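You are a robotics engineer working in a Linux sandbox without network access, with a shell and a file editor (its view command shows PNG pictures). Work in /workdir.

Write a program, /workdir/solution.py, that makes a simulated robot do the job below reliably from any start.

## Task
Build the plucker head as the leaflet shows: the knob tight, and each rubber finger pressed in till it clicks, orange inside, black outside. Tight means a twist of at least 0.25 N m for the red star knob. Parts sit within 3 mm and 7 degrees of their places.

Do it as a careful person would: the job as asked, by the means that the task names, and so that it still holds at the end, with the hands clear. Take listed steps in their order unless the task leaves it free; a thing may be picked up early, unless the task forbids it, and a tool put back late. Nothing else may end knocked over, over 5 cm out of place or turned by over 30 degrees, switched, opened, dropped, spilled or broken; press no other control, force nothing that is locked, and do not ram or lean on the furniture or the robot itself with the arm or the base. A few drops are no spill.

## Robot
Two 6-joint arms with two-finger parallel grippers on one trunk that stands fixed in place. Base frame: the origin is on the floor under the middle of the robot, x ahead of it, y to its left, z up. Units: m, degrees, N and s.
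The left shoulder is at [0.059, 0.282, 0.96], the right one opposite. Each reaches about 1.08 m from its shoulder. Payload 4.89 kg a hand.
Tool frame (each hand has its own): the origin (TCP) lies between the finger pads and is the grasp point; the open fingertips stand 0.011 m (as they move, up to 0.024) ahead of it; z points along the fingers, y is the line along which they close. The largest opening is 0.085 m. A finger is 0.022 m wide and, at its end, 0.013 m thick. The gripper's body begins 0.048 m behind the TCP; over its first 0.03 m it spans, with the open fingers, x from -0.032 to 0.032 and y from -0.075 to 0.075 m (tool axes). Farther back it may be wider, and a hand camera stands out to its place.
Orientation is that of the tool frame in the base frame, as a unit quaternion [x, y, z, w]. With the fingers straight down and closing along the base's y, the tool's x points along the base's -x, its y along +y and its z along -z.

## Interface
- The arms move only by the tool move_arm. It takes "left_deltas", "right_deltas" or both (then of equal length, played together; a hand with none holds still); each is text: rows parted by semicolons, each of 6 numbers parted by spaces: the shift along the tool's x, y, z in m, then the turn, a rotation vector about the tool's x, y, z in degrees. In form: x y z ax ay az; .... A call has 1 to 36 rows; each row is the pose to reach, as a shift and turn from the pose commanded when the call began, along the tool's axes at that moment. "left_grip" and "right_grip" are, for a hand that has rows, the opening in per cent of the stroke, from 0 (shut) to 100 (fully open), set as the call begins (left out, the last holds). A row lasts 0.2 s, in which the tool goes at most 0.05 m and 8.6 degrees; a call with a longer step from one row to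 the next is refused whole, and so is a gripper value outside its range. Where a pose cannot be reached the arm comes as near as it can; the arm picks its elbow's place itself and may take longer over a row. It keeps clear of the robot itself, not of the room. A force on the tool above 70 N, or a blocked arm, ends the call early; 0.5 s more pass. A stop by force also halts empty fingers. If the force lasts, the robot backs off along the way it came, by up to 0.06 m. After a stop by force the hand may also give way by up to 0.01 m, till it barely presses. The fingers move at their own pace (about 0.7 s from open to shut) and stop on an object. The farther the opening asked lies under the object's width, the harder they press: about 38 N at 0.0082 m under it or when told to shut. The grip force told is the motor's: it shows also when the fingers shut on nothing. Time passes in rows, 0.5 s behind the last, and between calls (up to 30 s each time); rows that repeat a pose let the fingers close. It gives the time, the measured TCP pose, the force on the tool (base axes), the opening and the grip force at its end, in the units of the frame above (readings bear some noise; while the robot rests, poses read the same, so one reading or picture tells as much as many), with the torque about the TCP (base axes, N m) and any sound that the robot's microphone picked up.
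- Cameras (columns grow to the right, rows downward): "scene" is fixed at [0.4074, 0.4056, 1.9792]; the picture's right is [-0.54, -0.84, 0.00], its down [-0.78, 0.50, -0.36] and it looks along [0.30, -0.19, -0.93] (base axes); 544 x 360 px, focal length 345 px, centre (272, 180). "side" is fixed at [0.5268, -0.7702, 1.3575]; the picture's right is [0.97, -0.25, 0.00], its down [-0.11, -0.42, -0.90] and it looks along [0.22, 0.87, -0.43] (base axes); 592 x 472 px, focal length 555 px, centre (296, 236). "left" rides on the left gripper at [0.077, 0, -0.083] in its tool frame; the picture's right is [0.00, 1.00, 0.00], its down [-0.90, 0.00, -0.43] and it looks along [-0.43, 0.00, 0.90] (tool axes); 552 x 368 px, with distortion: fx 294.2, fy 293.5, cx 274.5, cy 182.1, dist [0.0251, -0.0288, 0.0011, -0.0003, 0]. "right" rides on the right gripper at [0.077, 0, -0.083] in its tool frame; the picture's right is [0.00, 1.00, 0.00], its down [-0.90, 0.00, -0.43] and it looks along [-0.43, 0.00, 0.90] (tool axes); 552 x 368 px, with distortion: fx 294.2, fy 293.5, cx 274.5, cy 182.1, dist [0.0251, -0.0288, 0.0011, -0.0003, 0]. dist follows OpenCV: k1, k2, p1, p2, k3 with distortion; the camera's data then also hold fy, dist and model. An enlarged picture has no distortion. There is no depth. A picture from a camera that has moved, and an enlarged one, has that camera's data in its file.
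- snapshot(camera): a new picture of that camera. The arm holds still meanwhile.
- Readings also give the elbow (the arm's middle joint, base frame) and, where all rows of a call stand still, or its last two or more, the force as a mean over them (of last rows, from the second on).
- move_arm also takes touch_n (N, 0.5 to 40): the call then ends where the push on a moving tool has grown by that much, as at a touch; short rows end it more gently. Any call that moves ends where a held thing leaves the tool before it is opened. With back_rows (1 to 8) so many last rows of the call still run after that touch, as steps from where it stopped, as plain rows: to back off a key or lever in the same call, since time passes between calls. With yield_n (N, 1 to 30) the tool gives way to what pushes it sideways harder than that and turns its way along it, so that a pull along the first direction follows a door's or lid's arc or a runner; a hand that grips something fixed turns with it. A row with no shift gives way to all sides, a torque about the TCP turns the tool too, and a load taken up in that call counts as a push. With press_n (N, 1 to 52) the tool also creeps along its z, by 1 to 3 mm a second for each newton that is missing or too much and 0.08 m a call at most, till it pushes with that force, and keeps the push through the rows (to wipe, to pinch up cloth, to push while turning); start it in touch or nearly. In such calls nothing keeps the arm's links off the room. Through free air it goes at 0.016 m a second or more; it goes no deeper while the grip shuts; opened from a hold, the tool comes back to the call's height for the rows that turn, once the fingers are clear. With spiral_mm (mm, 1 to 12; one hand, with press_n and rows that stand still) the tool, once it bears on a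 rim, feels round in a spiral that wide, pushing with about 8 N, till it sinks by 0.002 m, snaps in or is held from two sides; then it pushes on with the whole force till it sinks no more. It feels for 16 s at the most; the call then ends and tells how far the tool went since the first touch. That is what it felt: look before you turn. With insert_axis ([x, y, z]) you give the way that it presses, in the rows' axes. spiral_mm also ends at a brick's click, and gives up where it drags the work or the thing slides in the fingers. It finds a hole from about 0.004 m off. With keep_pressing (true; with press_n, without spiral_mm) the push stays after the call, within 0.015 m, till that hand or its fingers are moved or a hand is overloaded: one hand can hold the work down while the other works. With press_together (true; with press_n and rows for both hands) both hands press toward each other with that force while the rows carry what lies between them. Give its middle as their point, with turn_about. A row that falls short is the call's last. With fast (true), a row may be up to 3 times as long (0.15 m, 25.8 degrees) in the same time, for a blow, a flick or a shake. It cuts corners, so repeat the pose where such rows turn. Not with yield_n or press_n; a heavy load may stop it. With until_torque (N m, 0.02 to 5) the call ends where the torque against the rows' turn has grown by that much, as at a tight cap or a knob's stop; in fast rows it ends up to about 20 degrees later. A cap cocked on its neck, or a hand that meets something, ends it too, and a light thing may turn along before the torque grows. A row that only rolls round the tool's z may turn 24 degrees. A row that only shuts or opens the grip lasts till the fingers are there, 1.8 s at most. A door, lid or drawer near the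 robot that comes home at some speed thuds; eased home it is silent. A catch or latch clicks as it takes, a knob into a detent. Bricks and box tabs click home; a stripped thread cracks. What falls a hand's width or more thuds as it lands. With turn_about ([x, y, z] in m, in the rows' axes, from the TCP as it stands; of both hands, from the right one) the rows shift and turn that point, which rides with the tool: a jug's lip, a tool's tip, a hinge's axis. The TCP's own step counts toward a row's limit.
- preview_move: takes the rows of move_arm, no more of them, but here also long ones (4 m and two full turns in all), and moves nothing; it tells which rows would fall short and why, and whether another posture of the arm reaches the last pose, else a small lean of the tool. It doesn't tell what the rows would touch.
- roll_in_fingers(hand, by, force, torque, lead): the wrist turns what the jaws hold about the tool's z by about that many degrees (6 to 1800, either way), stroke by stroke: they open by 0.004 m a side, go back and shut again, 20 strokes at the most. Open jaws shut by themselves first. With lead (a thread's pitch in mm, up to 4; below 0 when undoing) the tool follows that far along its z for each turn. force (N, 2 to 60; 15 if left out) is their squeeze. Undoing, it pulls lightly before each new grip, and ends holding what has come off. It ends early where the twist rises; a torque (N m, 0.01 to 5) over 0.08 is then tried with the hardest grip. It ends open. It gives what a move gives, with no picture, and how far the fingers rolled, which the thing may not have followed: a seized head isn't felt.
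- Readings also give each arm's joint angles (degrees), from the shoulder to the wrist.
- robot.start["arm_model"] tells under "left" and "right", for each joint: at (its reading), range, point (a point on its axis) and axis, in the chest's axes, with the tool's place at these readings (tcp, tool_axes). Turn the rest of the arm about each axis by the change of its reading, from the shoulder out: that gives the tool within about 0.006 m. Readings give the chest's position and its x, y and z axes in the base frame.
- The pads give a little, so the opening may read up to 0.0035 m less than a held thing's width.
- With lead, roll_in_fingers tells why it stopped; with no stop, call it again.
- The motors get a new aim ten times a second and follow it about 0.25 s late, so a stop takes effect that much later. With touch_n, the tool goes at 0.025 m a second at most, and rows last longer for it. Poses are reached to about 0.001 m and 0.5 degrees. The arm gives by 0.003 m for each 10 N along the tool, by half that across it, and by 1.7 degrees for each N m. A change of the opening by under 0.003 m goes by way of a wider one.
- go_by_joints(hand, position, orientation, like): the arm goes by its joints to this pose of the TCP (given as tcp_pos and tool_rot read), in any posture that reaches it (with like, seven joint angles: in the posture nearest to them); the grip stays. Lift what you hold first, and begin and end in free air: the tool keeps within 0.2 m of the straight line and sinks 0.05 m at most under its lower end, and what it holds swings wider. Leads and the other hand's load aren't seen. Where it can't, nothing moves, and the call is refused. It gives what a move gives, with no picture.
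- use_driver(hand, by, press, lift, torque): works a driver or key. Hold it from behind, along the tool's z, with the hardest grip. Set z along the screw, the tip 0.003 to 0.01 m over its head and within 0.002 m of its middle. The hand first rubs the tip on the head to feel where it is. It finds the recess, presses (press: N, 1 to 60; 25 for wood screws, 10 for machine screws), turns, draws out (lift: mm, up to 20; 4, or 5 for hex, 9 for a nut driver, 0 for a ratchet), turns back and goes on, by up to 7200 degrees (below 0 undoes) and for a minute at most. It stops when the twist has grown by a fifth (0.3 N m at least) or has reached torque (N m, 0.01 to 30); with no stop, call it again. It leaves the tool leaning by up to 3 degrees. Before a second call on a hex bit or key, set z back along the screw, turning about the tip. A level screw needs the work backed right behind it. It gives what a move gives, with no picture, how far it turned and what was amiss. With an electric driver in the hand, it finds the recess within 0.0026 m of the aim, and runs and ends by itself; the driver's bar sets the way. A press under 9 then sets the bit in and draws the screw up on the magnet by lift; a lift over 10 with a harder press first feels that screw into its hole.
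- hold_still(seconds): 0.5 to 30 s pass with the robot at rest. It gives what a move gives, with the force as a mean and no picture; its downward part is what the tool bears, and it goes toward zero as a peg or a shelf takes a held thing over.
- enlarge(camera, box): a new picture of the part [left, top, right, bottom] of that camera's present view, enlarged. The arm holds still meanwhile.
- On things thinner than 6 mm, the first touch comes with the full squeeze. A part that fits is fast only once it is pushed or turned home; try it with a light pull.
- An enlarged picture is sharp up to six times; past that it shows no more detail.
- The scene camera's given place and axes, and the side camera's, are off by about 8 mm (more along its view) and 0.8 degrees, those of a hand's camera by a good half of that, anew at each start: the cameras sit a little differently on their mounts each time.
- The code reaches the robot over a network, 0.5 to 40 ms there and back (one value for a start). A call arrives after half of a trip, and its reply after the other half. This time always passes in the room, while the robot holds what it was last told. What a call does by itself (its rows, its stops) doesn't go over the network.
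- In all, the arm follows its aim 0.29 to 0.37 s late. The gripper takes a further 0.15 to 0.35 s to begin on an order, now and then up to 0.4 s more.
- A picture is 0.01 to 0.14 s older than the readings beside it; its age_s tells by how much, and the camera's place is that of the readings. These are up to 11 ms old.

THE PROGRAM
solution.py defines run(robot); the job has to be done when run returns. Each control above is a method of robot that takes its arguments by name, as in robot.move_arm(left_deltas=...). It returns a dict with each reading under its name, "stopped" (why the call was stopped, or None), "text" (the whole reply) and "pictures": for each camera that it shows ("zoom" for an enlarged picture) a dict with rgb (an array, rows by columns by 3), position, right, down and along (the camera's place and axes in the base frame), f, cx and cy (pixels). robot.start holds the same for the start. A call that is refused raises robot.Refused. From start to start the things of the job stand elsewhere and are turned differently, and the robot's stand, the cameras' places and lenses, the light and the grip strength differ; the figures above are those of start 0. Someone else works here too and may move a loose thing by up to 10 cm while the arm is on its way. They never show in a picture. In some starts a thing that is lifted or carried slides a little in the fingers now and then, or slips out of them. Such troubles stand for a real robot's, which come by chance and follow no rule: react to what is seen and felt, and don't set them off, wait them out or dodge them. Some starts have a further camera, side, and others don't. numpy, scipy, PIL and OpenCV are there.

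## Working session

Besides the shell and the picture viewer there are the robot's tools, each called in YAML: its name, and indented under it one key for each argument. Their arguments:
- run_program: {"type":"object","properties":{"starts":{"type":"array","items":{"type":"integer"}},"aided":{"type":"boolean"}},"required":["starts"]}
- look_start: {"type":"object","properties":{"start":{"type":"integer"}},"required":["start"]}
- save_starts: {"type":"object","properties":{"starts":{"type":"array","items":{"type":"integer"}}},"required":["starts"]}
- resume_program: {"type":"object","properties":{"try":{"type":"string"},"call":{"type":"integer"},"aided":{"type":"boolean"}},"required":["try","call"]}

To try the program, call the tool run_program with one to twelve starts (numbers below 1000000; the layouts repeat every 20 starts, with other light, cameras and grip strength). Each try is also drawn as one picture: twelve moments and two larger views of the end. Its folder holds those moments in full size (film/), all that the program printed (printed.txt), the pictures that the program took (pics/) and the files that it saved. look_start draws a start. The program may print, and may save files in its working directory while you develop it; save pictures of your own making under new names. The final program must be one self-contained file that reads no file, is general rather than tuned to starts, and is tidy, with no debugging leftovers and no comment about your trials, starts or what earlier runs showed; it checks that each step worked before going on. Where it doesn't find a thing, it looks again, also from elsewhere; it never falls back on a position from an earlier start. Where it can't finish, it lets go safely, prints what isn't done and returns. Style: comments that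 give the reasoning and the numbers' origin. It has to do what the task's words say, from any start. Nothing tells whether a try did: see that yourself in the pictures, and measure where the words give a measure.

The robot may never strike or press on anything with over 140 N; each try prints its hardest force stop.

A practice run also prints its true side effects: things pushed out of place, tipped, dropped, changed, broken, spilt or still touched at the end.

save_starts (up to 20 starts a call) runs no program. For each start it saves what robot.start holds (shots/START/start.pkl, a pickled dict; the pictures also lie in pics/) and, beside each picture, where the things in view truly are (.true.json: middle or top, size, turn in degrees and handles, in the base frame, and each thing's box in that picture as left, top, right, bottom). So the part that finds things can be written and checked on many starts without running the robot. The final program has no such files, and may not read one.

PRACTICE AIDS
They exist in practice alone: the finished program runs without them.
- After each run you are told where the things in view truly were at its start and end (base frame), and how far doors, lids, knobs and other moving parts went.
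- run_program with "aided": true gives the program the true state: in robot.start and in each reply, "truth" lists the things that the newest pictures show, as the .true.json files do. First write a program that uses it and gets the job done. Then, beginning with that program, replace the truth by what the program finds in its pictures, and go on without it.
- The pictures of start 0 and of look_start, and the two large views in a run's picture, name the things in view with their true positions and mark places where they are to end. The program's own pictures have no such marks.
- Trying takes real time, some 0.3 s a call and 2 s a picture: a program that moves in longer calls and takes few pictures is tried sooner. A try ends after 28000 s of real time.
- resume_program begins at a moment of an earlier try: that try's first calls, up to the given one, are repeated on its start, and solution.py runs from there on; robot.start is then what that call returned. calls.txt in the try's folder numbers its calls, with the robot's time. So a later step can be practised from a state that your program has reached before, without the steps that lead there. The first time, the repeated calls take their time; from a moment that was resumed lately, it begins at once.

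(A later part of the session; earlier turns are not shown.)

```bash
cd /workdir && cat src/d_job.py
```

```text
# ---------------------------------------------------------------------------------------------
# The job
# ---------------------------------------------------------------------------------------------
# Per part: its width in the jaws, the height on it where the pads bear, and how far their tips go
# beyond that. The tips stay 2.5 mm or more over whatever the part rests on.
GRIPS = dict(ring=(54, 6, 3), plate=(42, 22, 5), washer=(36, 4.5, 2), knob=(43, 14, 6.5),
             orange=(19, 82, 14), black=(19, 82, 14))
GRIPS = {kind: np.array(values) * MM for kind, values in GRIPS.items()}
SHANK_WIDTH = 22 * MM
SPARE = 15 * MM                   # the jaws come down this much wider than the part
# Per part, over the hub's underside: where its hole meets the first close fit, and its seat.
STACK = dict(ring=(47 * MM, 35.5 * MM), plate=(75 * MM, 48.5 * MM), washer=(101.5 * MM, 78.5 * MM),
             knob=(101.5 * MM, 95 * MM))
KNOB_HOME = 88 * MM               # the knob's underside when it is screwed down on the washer
KNOB_TORQUE = 0.4                 # N m: well over the 0.25 that counts as tight
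STUB = 12 * MM                    # how deep a finger goes into the plate
PITCHES = np.arange(0, 46, 7.5)   # leans of the hand on an upright finger: a leaning hand reaches farther
SPINS = np.array([about_z(yaw) for yaw in np.arange(0, 360, 7.5)])
UPRIGHT = 12                      # degrees; a finger that tilts more would have toppled
CONTACT = 30                      # the cost of a pose in which the hand may brush against something
RELAY = 25                        # the cost of standing a finger down for the other arm
TRIES = 7                         # per step
NOTHING = np.zeros((0, 4))


def holds(part, pitches):
    """Tool poses that hold the part by its top, for every pitch and every spin about its axis."""
    width, height, beyond = GRIPS[part.kind]
    R = np.array([part.R @ SPINS @ leaning(pitch) for pitch in pitches]).reshape(-1, 3, 3)
    return part.at(height) - R[..., 2] * (fingertip(width) - beyond), R


def side_holds(finger):
    """Tool poses that hold a lying finger from above, with their costs. The cheap ones are on its
    shank, and leave its top free for the other hand."""
    level, floor = unit(np.cross(UP, finger.axis)), max(lowest(finger), TABLE)
    jaws = hand_boxes(SHANK_WIDTH + SPARE)[:2]
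    poses = []
    for closing, tip_over, lean in itertools.product((level, -level), range(-30, 31, 15), range(-60, 61, 10)):
        y = turn(finger.axis * np.radians(tip_over)) @ closing      # tipped about the finger's axis
        square = unit(np.cross(y, finger.axis))
        z = turn(y * np.radians(lean)) @ square * -np.sign(square[2])       # leaning along it
        R = np.array([np.cross(y, z), y, z]).T
        for height in (13, 34, 41, 55, 69, 83):
            p = finger.at(height * MM) - z * (fingertip(SHANK_WIDTH) - 8 * MM)
            # Backed off as far as the open jaws need to clear what the finger lies on.
            short = max(0, floor + 2 * MM + hang(R, jaws) - p[2]) / max(-z[2], 0.1)
            covers_top = height > 41 or z @ finger.axis < -0.55
            cost = (tip_over / 10) ** 2 + (lean / 20) ** 2 + abs(height - 34) / 7 + RELAY * covers_top
            poses.append((p - z * short, R, cost if short < (4 + abs(lean) / 10) * MM else np.inf))
    return tuple(np.array(column) for column in zip(*poses))


def overlap(part, middle):
    """Seen from above: how far the part reaches into the plate at that place, with 8 mm to spare."""
    balls = balls_of(part)
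    return np.max(RADIUS["plate"] + 8 * MM + balls[:, 3] - np.linalg.norm((balls[:, :3] - middle)[:, :2], axis=1))


class Job:
    """What is known of the bench, and the steps of the leaflet."""

    def __init__(self, robot):
        self.robot = robot
        self.left, self.right = self.arms = Arm(robot, "left"), Arm(robot, "right")
        self.views, self.surveys = [], 0      # pictures of the last survey; none once they are out of date
        self.parts = {}                       # all but the fingers, wherever they are
        self.mounted = []
        self.fingers, self.seated = [], []    # loose ones, and those in the plate
        self.tray_rim = NOTHING
        self.footprints = np.zeros((0, 2))    # where things were seen to stand: between them there is bench
        self.misses = []                      # tool poses at which a grasp has failed

    # ---- moving about ------------------------------------------------------------------------
    @property
    def ceiling(self):
        """A height 13 mm over everything on the job's part of the bench."""
        return max([TABLE + 0.11] + [finger.p[2] + HEIGHT[finger.kind] for finger in self.seated]) + 13 * MM

    def headroom(self, part):
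        """How far over that place the part is carried."""
        return self.ceiling + sag(part) - part.p[2]

    def park(self, arm):
        p = np.array([0.45, 0.55 * arm.sign, TABLE + 0.31])
        if np.linalg.norm(arm.p - p) > 0.03:
            arm.travel(p, leaning(0), self.ceiling)

    def other(self, arm):
        return self.right if arm is self.left else self.left

    def look_from(self, arm, target, radius, distance, *sides):
        """One picture from each side, given as (slant, bearing)."""
        self.park(self.other(arm))
        return [arm.look_from(target, radius, distance, *side, self.ceiling) for side in sides]

    def nearest_arm(self, p):
        return min((arm for arm in self.arms if arm.calibrated or arm is self.left),
                   key=lambda arm: np.linalg.norm(p - arm.base))

    # ---- finding things ----------------------------------------------------------------------
    def survey(self, arms):
        """Six wide pictures per arm, along its half of the bench; from other places each time."""
        self.views = []
        for arm in sorted(arms, key=lambda arm: abs(arm.p[1])):
            stations = np.linspace(0.62, -0.04, 6) if arm is self.left else np.linspace(-0.5, 0.08, 6)
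            if abs(arm.p[1] - stations[0]) > abs(arm.p[1] - stations[-1]):
                stations = stations[::-1]
            for k, y in enumerate(stations):
                x, slant = (0.86, 25) if (k + self.surveys) % 2 else (0.77, 38)
                target = np.array([x, y + 0.03 * (self.surveys % 3 - 1), TABLE])
                self.views += self.look_from(arm, target, None, 0.42, (slant, round(-0.5 * arm.heading(target))))
        self.surveys += 1

    def calibrate(self, arm, plate, known):
        """Fits the arm's camera mount, and the plate's pose unless it is known, to the plate's holes."""
        views = self.look_from(arm, plate.middle, 0.115, 0.26, (25, 55), (15, 0), (25, -55), (55, 0))
        before = arm.camera_error.copy()
        for seen in candidates("plate", views[1:2], plate.p[2], 2):
            if known:
                arm.camera_error[:3] += (plate.p - seen.p) @ views[1].tool
                seen = plate.copy()
            slack = (0.2, 0.2, 0.2, 0.05, 0.05, 0.1) if known else (8, 8, 8, 2, 2, 3)
            share = fit(seen, views, 8 * MM, slack, error=arm.camera_error)
            note("calibrate", arm.side, share, seen, arm.camera_error[:3] * 1e3, np.degrees(arm.camera_error[3:]))  #DEV
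            [show(view, [seen]) for view in views]  #DEV
            if share > 0.75:
                arm.calibrated = True
                return seen
            arm.camera_error[:] = before
        return None

    def make_ready(self, arm):
        """The right camera is calibrated on the plate as the left one has measured it."""
        if not arm.calibrated and not self.calibrate(arm, self.parts["plate"], known=True):
            raise Mishap(f"the {arm.side} camera could not be calibrated")

    def inspect(self, part, arm=None):
        """Refines the pose of the hub or a flat part from close by; returns the share of its outline seen."""
        arm = arm or self.nearest_arm(part.p)
        guesses = [part.copy()]
        if part.kind == "hub":
            views = self.look_from(arm, part.at(0.025), 0.11, 0.28, (45, -45), (15, 0), (45, 35))
            slack = 6, 6, 4, 0.05, 0.05, 3
        else:
            views = self.look_from(arm, part.middle, RADIUS[part.kind] + 0.02, 0.24, (45, 25), (20, -15))
            if part.kind == "knob":     # its lobes may have turned
                guesses += [Part("knob", part.p, part.R @ about_z(yaw)) for yaw in (15, 30, 45)]
            slack = 6, 6, 6, 8, 8, 15
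        shares = [fit(guess, views, 6 * MM, slack) for guess in guesses]
        best = guesses[np.argmax(shares)]
        part.share = fit(best, views, 2 * MM, slack)
        part.p, part.R = best.p, best.R
        note(np.round(shares, 2))  #DEV
        note("inspect", part, round(part.share, 2))  #DEV
        [show(view, [part]) for view in views]  #DEV
        return part.share

    def find(self, kind):
        """Finds the hub or a flat part, on the bench or fallen on the hub; surveys again if need be."""
        floors = [TABLE + height * MM for height in ((2,) if kind == "hub" else (2, 16, 36, 62, 80))]
        for attempt in range(3):
            if attempt:
                self.survey(self.arms if self.left.calibrated else [self.left])
            for floor in floors:
                for part in candidates(kind, self.views, floor, 3):
                    if not self.left.calibrated:        # the plate is sought first, for this purpose
                        part = self.calibrate(self.left, part, known=False)
                        found = part is not None
                    else:
                        slack = (6, 6, 6, 0.05, 0.05, 3) if kind == "hub" else (6, 6, 8, 6, 6, 15)
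                        rough = fit(part, self.views, 6 * MM, slack)
                        note("rough", part, round(rough, 2))  #DEV
                        found = rough > 0.5 and self.inspect(part) > (0.55 if kind == "hub" else 0.65)
                    if found:
                        return part
        raise Mishap(f"the {kind} is nowhere to be seen")

    def find_tray_rim(self):
        """The green tray's rim stands 9 mm over the bench, in the way of jaws that take a flat part."""
        sums = sum(view.flatten(np.dstack([view.clear * view.likeness("tray"), view.clear]), GRID, TABLE + 7 * MM)
                   for view in self.views)
        green = cv2.morphologyEx(np.uint8(sums[..., 0] > 0.5 * sums[..., 1] + 0.2), cv2.MORPH_OPEN, np.ones((3, 3)))
        outlines = cv2.findContours(green, cv2.RETR_EXTERNAL, cv2.CHAIN_APPROX_NONE)[0]
        if outlines:
            middle, size, angle = cv2.minAreaRect(max(outlines, key=cv2.contourArea))
            rim = rectangle(0.0, np.array(size) * GRID.cell / 2 - 3 * MM, 0)[:, :3] @ about_z(90 - angle).T
            self.tray_rim = np.c_[GRID.point(*middle[::-1], TABLE + 4.5 * MM) + rim, np.full(len(rim), 4.5 * MM)]
            note("tray", GRID.point(*middle[::-1], 0) * 1e3, np.array(size) * 2.5, angle)  #DEV

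    def find_rack(self):
        """The fingers' rack matters only as a thing to keep clear of."""
        for rack in candidates("rack", self.views, TABLE, 2):
            share = fit(rack, self.views, 6 * MM, (6, 6, 2, 0.05, 0.05, 3))
            note("rack", rack, round(share, 2))  #DEV
            if share > 0.6:
                self.parts["rack"] = rack
                return

    def find_loose_fingers(self):
        """Lists the fingers of the last survey. Shadows and the leaflet's drawings pass for one now
        and then, but with less of their outline; so those, and any that lie, get a closer look."""
        known = [self.parts["hub"]] + self.seated
        found = find_fingers(self.views, known)
        note("fingers", *["\n      %s %.2f" % (f, f.share) for f in found])  #DEV
        if "knob" not in self.mounted:          # so far they are only things to keep clear of
            self.fingers = [finger for finger in found if finger.share > 0.6]
            return
        self.fingers = [finger for finger in found if finger.share > 0.7 and finger.tilt < UPRIGHT]
        for guess in [finger for finger in found if finger not in self.fingers]:
            listed = [finger for finger in self.fingers + self.seated if finger.kind == guess.kind]
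            if len(listed) < len(HOLES[guess.kind][1]) \
                    and all(np.linalg.norm(finger.middle - guess.middle) > 0.015 for finger in listed):
                views = self.look_from(self.nearest_arm(guess.p), guess.middle, 0.11, 0.32,
                                       (35, -45), (15, 0), (50, 0), (35, 45))
                more = find_fingers(views, known + self.fingers)
                note("closer", guess, *["\n      %s %.2f" % (f, f.share) for f in more])  #DEV
                [show(view, more) for view in views]  #DEV
                self.fingers += [finger for finger in more if finger.share > 0.6]
        [show(view, self.fingers) for view in self.views]  #DEV

    def take_stock(self):
        """Finds whatever is still loose, unless the last survey still holds."""
        if self.views:
            return
        self.survey([arm for arm in self.arms if arm.calibrated or arm is self.left])
        for kind in ("plate", "hub", "ring", "washer", "knob"):
            if kind not in self.mounted:
                self.parts[kind] = self.find(kind)
        self.mounted = self.mounted or ["hub"]          # the leaflet's step 1: it is bolted down already
        self.find_tray_rim()
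        self.find_rack()
        self.find_loose_fingers()
        things = [self.parts[kind] for kind in ("hub", "rack") if kind in self.parts]
        feet = [finger.p[None] for finger in self.fingers if finger.share > 0.75 and finger.tilt < UPRIGHT]
        self.footprints = np.vstack([self.footprints] + [
            points[:, :2] for points in [self.tray_rim, *map(balls_of, things), *feet]])

    # ---- choosing how to hold ----------------------------------------------------------------
    def obstacles(self, without=(), more=()):
        things = list(self.parts.values()) + self.fingers + self.seated + list(more)
        if "plate" in self.mounted:     # the hand comes from above, so it cannot get under the plate
            things += [Part("plate", self.parts["plate"].p - depth * UP) for depth in (15 * MM, 30 * MM)]
        return np.vstack([self.tray_rim] + [balls_of(thing) for thing in things if thing not in without])

    def costs(self, arm, p, R, width, balls, rise):
        """For tool poses: a cost for reach, there and that much higher, and for nearness to things."""
        cost = np.maximum(arm.strain(p, R), arm.strain(p + rise * UP, R))
        boxes = hand_boxes(width + SPARE)
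        cost[p[:, 2] - hang(R, boxes[6:]) < TABLE + 0.028] = np.inf                 # the rack is 18 mm high
        cost += (np.maximum(TABLE + 2 * MM - p[:, 2] + hang(R, boxes[:2]), 0) / MM) ** 2
        for missed_p, missed_R in self.misses:
            cost += 8 * (np.linalg.norm(p - missed_p, axis=1) < 0.02) * (np.abs(R[..., 1] @ missed_R[:, 1]) > 0.94)
< truncated lines 254-473 >
...balls,
                               self.headroom(finger))
            for k in np.argsort(cost)[:min(2, np.isfinite(cost).sum())]:
                laid = Part(finger.kind, goals[k] + spin @ (finger.p - p) + 3 * MM * UP, spin @ finger.R)
                options.append((cost[k] + self.fetch_costs(laid, balls).min(), goals[k], spin @ R))
        return min(options, key=lambda option: option[0])[1:]

    def let_go(self, arm):
        """Frees the hand: a finger that is held by its top is stood up, anything else is put back."""
        if arm.held is not None and arm.taken_at is None:
            self.stand(arm, arm)
            return
        if arm.held is not None:
            p, R = arm.taken_at
            arm.travel(p + 0.03 * UP, R, self.ceiling)
            arm.move((p, R), step=8 * MM, touch=4)
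        self.release(arm)

    # ---- steps 2 to 5: the stack on the hub --------------------------------------------------
    def seat_of(self, kind):
        hub = self.parts["hub"]
        return Part(kind, hub.at(STACK[kind][1]), hub.R)

    def is_seated(self, part):
        off = part.p - self.seat_of(part.kind).p
        low = KNOB_HOME - STACK["knob"][1] if part.kind == "knob" else 0
        return np.hypot(*off[:2]) < 3 * MM and low - 2.5 * MM < off[2] < 2.5 * MM and part.tilt < 6

    def clear_way(self):
        """Sets aside the fingers that the plate would come down on or cover."""
        for finger in list(self.fingers):
            if overlap(finger, self.parts["hub"].p) > 2 * MM:
                self.set_aside(finger)

    def mount(self, kind):
        self.take_stock()
        part, goal = self.parts[kind], self.seat_of(kind)
        if not self.is_seated(part):
            if kind == "plate":
                self.clear_way()
            self.make_room(part, lambda balls: self.top_costs(self.nearest_arm(part.p), part, balls)[2].min())
            options = [(self.top_grasp(arm, part, pitch)[0] + self.top_costs(arm, goal, NOTHING)[2][pitch].min()
                        + 10 * (not arm.calibrated), arm, pitch) for arm in self.arms for pitch in (0, 1)]
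            _, arm, pitch = min(options, key=lambda option: option[0])
            self.make_ready(arm)
            self.pick(arm, part, self.top_grasp(arm, part, pitch))
            spin = self.carry(arm, goal)
            for radius in (3, 5):
                self.hover(arm, goal, STACK[kind][0] - STACK[kind][1] + 4 * MM, spin)
                if self.lower(arm, goal) > 1.5 * MM:
                    arm.feel_in(10, radius)
                note("fed", arm.load(), (arm.load().p - goal.p) * 1e3)  #DEV
                if arm.load().p[2] < goal.p[2] + 3.5 * MM:
                    break
                arm.move((arm.p + 4 * MM * UP, arm.R))
                arm.measure_load()
            else:
                raise Mishap(f"the {kind} does not go onto the hub")
            part = arm.load()
            self.release(arm)
            if self.inspect(part, arm) < 0.6 or not self.is_seated(part):
                raise Mishap(f"the {kind} is not on its seat")
        self.parts[kind] = part
        if kind == "knob":
            self.tighten(part)
            self.inspect(self.parts["plate"], self.left)        # its holes' final places
            self.views = []             # the fingers have yet to be surveyed with both cameras
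        self.mounted.append(kind)

    def tighten(self, knob):
        """Screws the knob down till the wrist feels the torque, and sees that it has come home."""
        p, R = holds(Part("knob", knob.p), [0])
        arm = min(self.arms, key=lambda arm: arm.strain(p, R).min() + 10 * (not arm.calibrated))
        best = arm.strain(p, R).argmin()
        self.park(self.other(arm))
        arm.travel(p[best] + 0.02 * UP, R[best], self.ceiling, GRIPS["knob"][0] + SPARE)
        arm.settle(p[best], R[best])
        # Six turns bring it down; one call makes about three.
        tight = any("torque asked for" in arm.roll(1800, KNOB_TORQUE) for _ in range(6))
        self.release(arm)
        knob.p[2] = self.parts["hub"].p[2] + KNOB_HOME
        if not tight or self.inspect(knob, arm) < 0.6 or knob.p[2] > self.parts["hub"].p[2] + KNOB_HOME + 2.5 * MM:
            raise Mishap("the knob is not down and tight")

    # ---- steps 6 and 7: the fingers ----------------------------------------------------------
    def free_holes(self, colour):
        plate = self.parts["plate"]
        holes = [Part(colour, plate.at(HEIGHT["plate"] - STUB) + plate.R @ middle) for middle in hole_middles(colour)]
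        return [hole for hole in holes if all(np.linalg.norm(hole.p - finger.p) > 0.01 for finger in self.seated)]

    def hand_over(self, giver, taker, pitch):
        """Passes a finger that is held by its shank to the other hand, which takes it by its top."""
        hub, width = self.parts["hub"].p, GRIPS[giver.held.kind][0]
        options = []
        for x, y in ((hub[0] - 0.08, -0.05), (0.66, 0.0)):      # over the bench if both arms reach there
            for rise in (35, 50, 65, 80):
                for bearing in (60, 90, 120):
                    axis = np.cos(np.radians(rise)) * bearings(bearing * taker.sign) + np.sin(np.radians(rise)) * UP
                    middle = np.array([x, y, self.ceiling + 0.09])
                    finger = Part(giver.held.kind, middle - axis * 0.045, swing(UP, axis))
                    R = finger.R @ SPINS @ giver.held.R.T
                    p = finger.p - R @ giver.held.p
                    giving = giver.strain(p, R) + 99 * (p[:, 2] - giver.hang(R) < self.ceiling)
                    q, Q = holds(finger, [pitch])
                    taking = np.maximum(taker.strain(q, Q), taker.strain(q + axis * 0.06, Q))
                    # Each hand is to come from its own side, which keeps the wrists apart.
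                    giving += 20 * np.maximum(0.3 + R[:, 1, 2] * giver.sign, 0)
                    k = giving.argmin()
                    balls = hand_balls(p[k], R[k], SHANK_WIDTH)
                    taking += (np.maximum(25 * MM - clearance(q, Q, width + SPARE, balls), 0) / (5 * MM)) ** 2
                    j = taking.argmin()
                    options.append((giving[k] + taking[j] + 3 * (y == 0), p[k], R[k], (q[j] - p[k]) @ R[k], R[k].T @ Q[j]))
        cost, p, R, grip_p, grip_R = min(options, key=lambda option: option[0])
        note("handover cost", round(cost, 1), p, R[:, 2], R @ giver.held.axis)  #DEV
        if cost > CONTACT:
            giver.taken_at = self.open_place(giver)
            raise Mishap("the second hand has no room at the finger, which is laid down for a better hold")
        giver.travel(p, R, self.ceiling)
        before = giver.held
        giver.measure_load(self.fingers + self.seated)
        spin = giver.held.R @ before.R.T            # the planned hold follows any slide of the finger
        q, Q = giver.p + giver.R @ (giver.held.p + spin @ (grip_p - before.p)), giver.R @ spin @ grip_R
        finger = giver.load()
        taker.travel(q + finger.axis * 0.06, Q, self.ceiling, width + SPARE)
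        taker.settle(q + finger.axis * 0.04, Q)
        show(taker.look(finger.middle, 0.07), [finger])  #DEV
        if not taker.move((q, Q), step=8 * MM, touch=6):
            taker.set_jaws(0)
        if abs(taker.opening - width) > 4 * MM:
            taker.set_jaws(width + SPARE)
            taker.move((q + finger.axis * 0.06, Q))
            self.park(taker)
            raise Mishap("the second hand missed the finger")
        taker.take(finger)
        giver.set_jaws(SHANK_WIDTH + 20 * MM)
        giver.move((giver.p - giver.R[:, 2] * 0.08, giver.R))
        self.park(giver)
        taker.measure_load(self.fingers + self.seated)

    def fetch(self, arm, finger, pitch):
        """Gets the finger into the arm's hand, held by its top with the pitch of that number."""
        if finger.tilt < UPRIGHT:
            self.pick(arm, finger, self.top_grasp(arm, finger, pitch))
        else:
            giver = self.other(arm)
            self.pick(giver, finger, self.side_grasp(giver, finger, self.obstacles([finger])))
            self.hand_over(giver, arm, PITCHES[pitch])
        arm.taken_at = None

    def fetch_costs(self, finger, balls):
        """By arm and pitch: the cost of fetching the finger from among the balls."""
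        if finger.tilt < UPRIGHT:
            return np.array([self.top_costs(arm, finger, balls)[2].min(1) for arm in self.arms])
        return np.array([self.side_grasp(self.other(arm), finger, balls)[0] + (PITCHES / 20) ** 2
                         for arm in self.arms])

    def set_aside(self, finger):
        """Stands the finger on a free place."""
        cost = self.fetch_costs(finger, self.obstacles([finger])) + [[0], [10 * (not self.right.calibrated)]]
        side, pitch = np.unravel_index(cost.argmin(), cost.shape)
        arm = self.arms[side]
        self.make_ready(arm if finger.tilt < UPRIGHT else self.right)
        note("ASIDE", finger, arm.side, PITCHES[pitch], cost.min())  #DEV
        self.fetch(arm, finger, pitch)
        self.stand(arm, arm)

    def make_room(self, part, cost_among):
        """Sets aside a finger that leaves the hand no room at the part; returns whether there was one."""
        def cost_without(*fingers):
            return cost_among(self.obstacles([part, *fingers]))

        gaps = {finger: np.linalg.norm(finger.middle - part.middle) for finger in self.fingers if finger is not part}
        near = [finger for finger in gaps if gaps[finger] < 0.15]
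        if not near or not cost_without() > cost_without(*near) + CONTACT / 2:
            return False
        self.set_aside(min(near, key=lambda finger: cost_without(finger) + 20 * gaps[finger]))
        return True

    def choose(self, colour):
        """The next finger of that colour, its hole, the arm that inserts it, that hand's pitch, and the
        other hand's pitch if that has to bring the finger within reach first.

        Fingers are shared out over the holes at the least total cost, rated as if all other holes
        were full. The pair that would then be hardest goes first, while there is still room; a
        finger that is hemmed in by loose ones waits till they are gone."""
        holes = self.free_holes(colour)
        fingers = [finger for finger in self.fingers if finger.kind == colour]
        placing = np.array([[self.top_costs(arm, hole, self.obstacles([hole], holes))[2].min(1) for arm in self.arms]
                            for hole in holes])

        def totals(direct):             # by finger, hole, arm and pitch
            relayed = direct[:, ::-1].min(2, keepdims=True) + RELAY
            return np.minimum(np.minimum(direct, relayed)[:, None] + placing, 500)

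        alone = totals(np.array([self.fetch_costs(finger, self.obstacles(self.fingers, holes)) for finger in fingers]))
        direct = np.array([self.fetch_costs(finger, self.obstacles([finger], holes)) for finger in fingers])
        now = totals(direct)
        urgency = np.where(now.min((2, 3)) < 500, 3 * alone.min((2, 3)) - 2 * now.min((2, 3)), -np.inf)
        pairs = list(zip(*optimize.linear_sum_assignment(alone.min((2, 3)))))
        note("pairs", [(int(f), int(h), round(float(alone[f, h].min()), 1), round(float(now[f, h].min()), 1)) for f, h in pairs])  #DEV
        f, h = max(pairs, key=urgency.__getitem__)
        arm, pitch = np.unravel_index(now[f, h].argmin(), now[f, h].shape)
        first_pitch = direct[f, 1 - arm].argmin() if direct[f, 1 - arm].min() + RELAY < direct[f, arm, pitch] else None
        return fingers[f], holes[h], self.arms[arm], pitch, first_pitch

    def insert(self, arm, hole):
        """Presses the held finger in till it clicks; each new try feels wider and presses harder."""
        for newtons, radius in ((20, 3), (26, 5), (32, 7)):
            self.hover(arm, hole, STUB + 6 * MM, self.carry(arm, hole))
            arm.feel_in(newtons, radius)
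            note("fed", arm.load(), (arm.load().p - hole.p) * 1e3, arm.heard("snap", "click"))  #DEV
            if arm.heard("snap", "click") or arm.resists_pull():
                self.seated.append(hole)
                self.release(arm)
                return
        raise Mishap(f"the {hole.kind} finger does not click in")

    def fit_finger(self, colour):
        self.make_ready(self.right)
        for _ in range(4):
            self.take_stock()
            if not any(finger.kind == colour for finger in self.fingers):
                raise Mishap(f"no {colour} finger is to be seen")
            finger, hole, arm, pitch, first_pitch = self.choose(colour)
            if not self.make_room(finger, lambda balls: self.fetch_costs(finger, balls).min()):
                break
        else:
            raise Mishap(f"there is no room at the {colour} finger")
        note("CHOICE", finger, "->", hole, arm.side, PITCHES[pitch], first_pitch)  #DEV
        if first_pitch is not None:
            self.fetch(self.other(arm), finger, first_pitch)
            finger = self.stand(self.other(arm), arm)
        self.fetch(arm, finger, pitch)
        self.insert(arm, hole)

    # ---- the whole ---------------------------------------------------------------------------
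    def retry(self, step, *arguments):
        """Does the step. After a mishap the hands are freed, and it begins anew with a fresh survey."""
        for attempt in range(TRIES):
            try:
                if attempt:
                    self.views = []
                    for arm in self.arms:
                        self.let_go(arm)
                return step(*arguments)
            except Mishap as mishap:
                print(mishap)
                note("MISHAP", mishap)  #DEV
        raise Mishap(f"Giving up after {TRIES} tries")

    def build(self):
        for kind in STACK:
            self.retry(self.mount, kind)
        for colour in FINGERS:
            while self.free_holes(colour):
                self.retry(self.fit_finger, colour)

    def left_to_do(self):
        steps = [kind for kind in STACK if kind not in self.mounted]
        for colour in FINGERS:
            count = len(HOLES[colour][1]) - sum(finger.kind == colour for finger in self.seated)
            steps += [f"{count} {colour} finger(s)"] * (count > 0)
        return steps

    def withdraw(self):
        """Ends with both hands empty and away from the bench."""
        for arm in sorted(self.arms, key=lambda arm: arm.held is None):
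            for step in (self.let_go, self.park):
                try:
                    step(arm)
                except Mishap as mishap:
                    print(mishap)


def run(robot):
    job = Job(robot)
    DEV["job"] = job  #DEV
    try:
        job.build()
        print("The plucker head is built.")
    except Mishap as mishap:
        print(f"{mishap}. Not done: {', '.join(job.left_to_do())}")
    finally:  #DEV
        finish()  #DEV
    job.withdraw()
```

```bash
cd /workdir && sed -n 250,478p src/d_job.py
```

```text
        cost[p[:, 2] - hang(R, boxes[6:]) < TABLE + 0.028] = np.inf                 # the rack is 18 mm high
        cost += (np.maximum(TABLE + 2 * MM - p[:, 2] + hang(R, boxes[:2]), 0) / MM) ** 2
        for missed_p, missed_R in self.misses:
            cost += 8 * (np.linalg.norm(p - missed_p, axis=1) < 0.02) * (np.abs(R[..., 1] @ missed_R[:, 1]) > 0.94)
        good = np.isfinite(cost)
        if good.any():
            gap = clearance(p[good], R[good], width + SPARE, balls)
            cost[good] += (np.maximum(10 * MM - gap, 0) / (3 * MM)) ** 2 + CONTACT * (gap < 1.5 * MM)
        return cost

    def top_costs(self, arm, part, balls):
        """The poses that hold the part by its top, and their costs, by pitch and spin."""
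        pitches = PITCHES if part.kind in FINGERS else PITCHES[:2]
        p, R = holds(part, pitches)
        cost = self.costs(arm, p, R, GRIPS[part.kind][0], balls, self.headroom(part))
        cost = cost.reshape(len(pitches), -1) + (pitches[:, None] / (20 if part.kind in FINGERS else 3)) ** 2 / 2
        return p.reshape(*cost.shape, 3), R.reshape(*cost.shape, 3, 3), cost

    def top_grasp(self, arm, part, pitch):
        p, R, cost = self.top_costs(arm, part, self.obstacles([part]))
        best = pitch, cost[pitch].argmin()
        return cost[best], p[best], R[best]

    def side_grasp(self, arm, finger, balls):
        p, R, cost = side_holds(finger)
        cost = cost + self.costs(arm, p, R, SHANK_WIDTH, balls, self.headroom(finger))
        return cost.min(), p[cost.argmin()], R[cost.argmin()]

    def deliveries(self, arm, goal):
        """The tool poses that put the held part at the goal, one for each spin that the goal allows."""
        if goal.kind == "plate":        # the square drive leaves four ways
            R = goal.R @ SPINS[::len(SPINS) // 4] @ arm.held.R.T
        else:
            x = unit(np.cross([0, 1, 0], arm.held.axis))
            R = SPINS @ np.array([-x, np.cross(arm.held.axis, -x), arm.held.axis])
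        return goal.p - R @ arm.held.p, R

    def delivery_costs(self, arm, goal):
        # The stack lies under the jaws' tips by the way that its parts are held.
        balls = np.vstack([NOTHING, *map(balls_of, self.fingers)]) if goal.kind in STACK else self.obstacles()
        return self.costs(arm, *self.deliveries(arm, goal), GRIPS[goal.kind][0], balls, self.headroom(goal))

    # ---- picking up and setting down ---------------------------------------------------------
    def pick(self, arm, part, grasp):
        """Takes the part with the grasp (cost, position, axes), after a last look from just over it."""
        cost, p, R = grasp
        if not np.isfinite(cost):
            raise Mishap(f"the {part.kind} part is out of reach")
        self.park(self.other(arm))
        standing = part.kind in FINGERS and part.tilt < UPRIGHT
        lying = part.kind in FINGERS and not standing
        width = SHANK_WIDTH if lying else GRIPS[part.kind][0]
        above = max(part.at(HEIGHT[part.kind])[2], part.middle[2] + 0.03) + 12 * MM
        arm.travel(np.r_[p[:2], above + hang(R, hand_boxes(width + SPARE)[:2])], R, self.ceiling, width + SPARE)
        view, before = arm.look(part.middle, RADIUS.get(part.kind, 45 * MM) + 15 * MM), part.copy()
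        share = fit(part, [view], 5 * MM, (4, 4, 1, 0.5, 0.5, 0.5) if standing else (3, 3, 1, 2, 2, 3))
        note("last look", arm.side, part, round(share, 2), (part.middle - before.middle) * 1e3, "cost", round(cost, 1))  #DEV
        show(view, [part])  #DEV
        if share < 0.5:
            raise Mishap(f"the {part.kind} part is not where it was seen")
        spin = part.R @ before.R.T
        p, R = part.p + spin @ (p - before.p), spin @ R
        self.misses.append((p, R))      # till the grasp has proved itself
        arm.settle(np.r_[p[:2], arm.p[2]], R)
        if arm.move((p, R), step=8 * MM, touch=6) and arm.p[2] > p[2] + 3.5 * MM:
            raise Mishap(f"the jaws met something beside the {part.kind} part")
        arm.set_jaws(0)
        # The pads give by up to 3.5 mm. A lying finger is 16 to 26.5 mm wide, as the place may be.
        if not (-9 if lying else -4) * MM < arm.opening - width < (5.5 if lying else 1.5) * MM:
            raise Mishap(f"the jaws did not close on the {part.kind} part alone")
        arm.take(part)
        arm.held.p[1] -= arm.held.at(-arm.held.p @ arm.held.axis)[1]        # the jaws have centred it
        arm.taken_at = arm.p, arm.R
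        self.parts.pop(part.kind, None)
        self.fingers = [finger for finger in self.fingers if finger is not part]
        self.lift(arm, part)
        self.misses.pop()

    def lift(self, arm, part):
        """Lifts the part that the jaws have just closed on, and it alone, to the ceiling."""
        (p, R), width = arm.taken_at, arm.opening
        # 18 mm up frees a finger from the rack. Half a tray weighs over 3 N, and shows at once.
        lifted = p + (18 if part.kind in FINGERS else 6) * MM * UP
        arm.move((lifted, R), (lifted, R), step=10 * MM)
        note("lifted", arm.force)  #DEV
        if part.kind in FINGERS and arm.opening < width - 1 * MM:       # it tapers by that much in 9 mm
            arm.move((p, R), step=4 * MM, touch=3)
            arm.held = None
            raise Mishap(f"the {part.kind} finger slides in the jaws")
        if arm.bears_more():
            arm.move((p, R), step=10 * MM)
            if part.kind in FINGERS or not self.pull_off_tray(arm):
                arm.held = None
                raise Mishap(f"something came up with the {part.kind} part")
        if "plate" in self.mounted and part.p[2] < self.parts["plate"].p[2] - 0.02:
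            middle = self.parts["plate"].p
            under = overlap(part, middle)
            if under > 0:               # out from under the plate's rim first
                arm.move((lifted + unit((part.middle - middle) * [1, 1, 0]) * under, R), step=10 * MM)
        arm.rise(self.ceiling)
        arm.measure_load(self.fingers + self.seated)

    def pull_off_tray(self, arm):
        """Pulls up a part that is jammed on the tray's rim, while the other hand holds the tray down
        as near to it as there is room. Returns whether it came free."""
        helper, part = self.other(arm), arm.load()
        if not len(self.tray_rim) or np.linalg.norm(self.tray_rim[:, :3] - part.p, axis=1).min() > 0.04:
            return False
        middle = self.tray_rim[:, :3].mean(0)
        spots = [middle + (part.p - middle) * [share, share, 0] + [0, aside * helper.sign, 0]
                 for share in (0, 0.2, 0.4) for aside in (0, 0.03, 0.06)]
        axes = [about_z(helper.heading(middle) + bearing) @ leaning(pitch) @ about_z(roll)
                for bearing in (-30, 0, 30, 60) for pitch in (10, 25, 40) for roll in range(0, 360, 45)]
        spots, R = (np.array(column) for column in zip(*itertools.product(spots, axes)))
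        p = spots + (hang(R, hand_boxes(0)[:2]) + 3 * MM)[:, None] * UP
        hand = hand_balls(arm.p, arm.R, arm.opening) + [0, 0, 0, 25 * MM]
        cost = self.costs(helper, p, R, -SPARE, np.vstack([self.obstacles(), hand]), self.ceiling - TABLE)
        cost += 100 * np.linalg.norm(spots - part.p, axis=1)
        note("hold tray", cost.min(), spots[cost.argmin()], R[cost.argmin()][:, 2])  #DEV
        if cost.min() > 2 * CONTACT:
            return False
        p, R = p[cost.argmin()], R[cost.argmin()]
        # It comes in level along its own heading, which keeps it off the other hand's wrist.
        above = np.r_[p[:2], self.ceiling + helper.hang(R)]
        helper.travel(above + 0.12 * unit((helper.base - p) * [1, 1, 0]), R, self.ceiling, 0)
        helper.move((above, R), (p + 0.02 * UP, R))
        helper.move((p - 6 * MM * UP, R), step=4 * MM, touch=4)
        helper.press(45)
        try:
            # Held by its whole height, it creeps out under a steady pull; a hard one strips the pads off.
            arm.set_jaws(arm.opening + 8 * MM)
            arm.settle(arm.taken_at[0] - 3 * MM * UP, arm.taken_at[1])
            arm.set_jaws(0)
            arm.take(part)
            for _ in range(60):
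                arm.pull(9, 15 if arm.bears_more() else 1)
                if arm.p[2] > arm.taken_at[0][2] + 8 * MM:
                    break
            free = not arm.bears_more()
            if not free:
                arm.settle(*arm.taken_at)
        finally:
            helper.move((above, R), (above + 0.12 * unit((helper.base - p) * [1, 1, 0]), R))
            self.park(helper)
        return free

    def hover(self, arm, goal, height, spin):
        """Brings the held part to that height over its goal, allowing for how it now sits in the jaws."""
        p, R = self.deliveries(arm, goal)
        arm.settle(p[spin] + height * UP, R[spin])

    def carry(self, arm, goal):
        """Carries the held part to the ceiling over its goal and measures it there; returns the spin."""
        cost = self.delivery_costs(arm, goal)
        spin = cost.argmin()
        note("delivery", arm.side, goal, "cost", round(cost[spin], 1), "spin", spin)  #DEV
        if not np.isfinite(cost[spin]):
            raise Mishap(f"the {arm.side} arm cannot reach the place of the {goal.kind} part")
        p, R = self.deliveries(arm, goal)
        arm.travel(p[spin] + self.headroom(goal) * UP, R[spin], self.ceiling)
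        arm.measure_load(self.fingers + self.seated)
        self.hover(arm, goal, self.ceiling - goal.p[2] - 5 * MM, spin)
        return spin

    def lower(self, arm, goal):
        """Lowers the held part till it touches; returns how far over the goal it then is."""
        arm.move((arm.p + (goal.p[2] - 2 * MM - arm.load().p[2]) * UP, arm.R), step=4 * MM, touch=3)
        return arm.load().p[2] - goal.p[2]

    def release(self, arm):
        arm.set_jaws(arm.opening + 12 * MM)
        arm.rise(self.ceiling)

    def free_places(self, half=np.zeros(3)):
        """Points with room for a finger, which stands there or else lies from -half to half, and their
        costs; best first, which is near the hub and far from the bench's edge."""
        hub, balls = self.parts["hub"].p, self.obstacles()
        # The leaflet stands behind the hub.
        steps = itertools.product(np.arange(-0.3, 0.07 - abs(half[0]), 0.02), np.arange(-0.7, 0.45, 0.02), [0])
        places = np.r_[hub[:2], TABLE] + list(steps)
        if half.any() and "rack" in self.parts:         # it may lie on the rack, whose holes keep it from standing
            rack, steps = self.parts["rack"], itertools.product((-0.03, 0, 0.03), (-0.06, -0.03, 0, 0.03, 0.06), [0])
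            places = np.vstack([places, rack.at(HEIGHT["rack"]) + list(steps) @ rack.R.T])
        borders = spatial.ConvexHull(self.footprints).equations
        cost = np.zeros(len(places))
        for points in places - half, places, places + half:
            inside = -(points[:, :2] @ borders[:, :2].T + borders[:, 2]).max(1)
            gap = (spatial.distance.cdist(points + 27 * MM * UP, balls[:, :3]) - balls[:, 3]).min(1)
            away = np.linalg.norm((points - hub)[:, :2], axis=1)
            free = (inside > 0) & (gap > 25 * MM) & (away > RADIUS["plate"] + 0.04)
            cost = np.maximum(cost, np.where(free, 10 * away + 60 * np.maximum(0.1 - inside, 0), np.inf))
        best = np.argsort(cost)[:np.isfinite(cost).sum()]
        return places[best], cost[best]

    def stand(self, arm, next_arm):
        """Stands the held finger on a free place, where next_arm can take it."""
        balls, options = self.obstacles(), []
        for place, cost in zip(*self.free_places()):
            if len(options) > 3 and cost > options[3][0]:       # no later place can be among the best four
                break
            spot = Part(arm.held.kind, place)
            cost += self.delivery_costs(arm, spot).min()
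            if np.isfinite(cost):
                options.append((cost + min(self.top_costs(next_arm, spot, balls)[2].min(), 500), spot))
                options.sort(key=lambda option: option[0])
        for _, spot in options[:4]:
            self.hover(arm, spot, 25 * MM, self.carry(arm, spot))
            if self.lower(arm, spot) < 8 * MM:          # the tray's floor is 4 mm thick
                finger = Part(arm.held.kind, arm.load().p)
                self.release(arm)
                self.fingers.append(finger)
                return finger
        raise Mishap("there is no free place for the finger")

    def open_place(self, arm):
        """A tool pose that lays the held finger in the open, or else back where it was."""
        p, R = arm.taken_at
        finger = Part(arm.held.kind, p + R @ arm.held.p, R @ arm.held.R)
        offset = p - np.r_[finger.middle[:2], lowest(finger) + 3 * MM]
        options, balls = [(500, p, R)], self.obstacles()
        for spin in SPINS[::4]:
            places, cost = self.free_places(spin @ finger.axis * [0.04, 0.04, 0])
            goals = places + spin @ offset
            cost += self.costs(arm, goals, np.tile(spin @ R, (len(goals), 1, 1)), SHANK_WIDTH, balls,
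                               self.headroom(finger))
            for k in np.argsort(cost)[:min(2, np.isfinite(cost).sum())]:
                laid = Part(finger.kind, goals[k] + spin @ (finger.p - p) + 3 * MM * UP, spin @ finger.R)
                options.append((cost[k] + self.fetch_costs(laid, balls).min(), goals[k], spin @ R))
        return min(options, key=lambda option: option[0])[1:]
```

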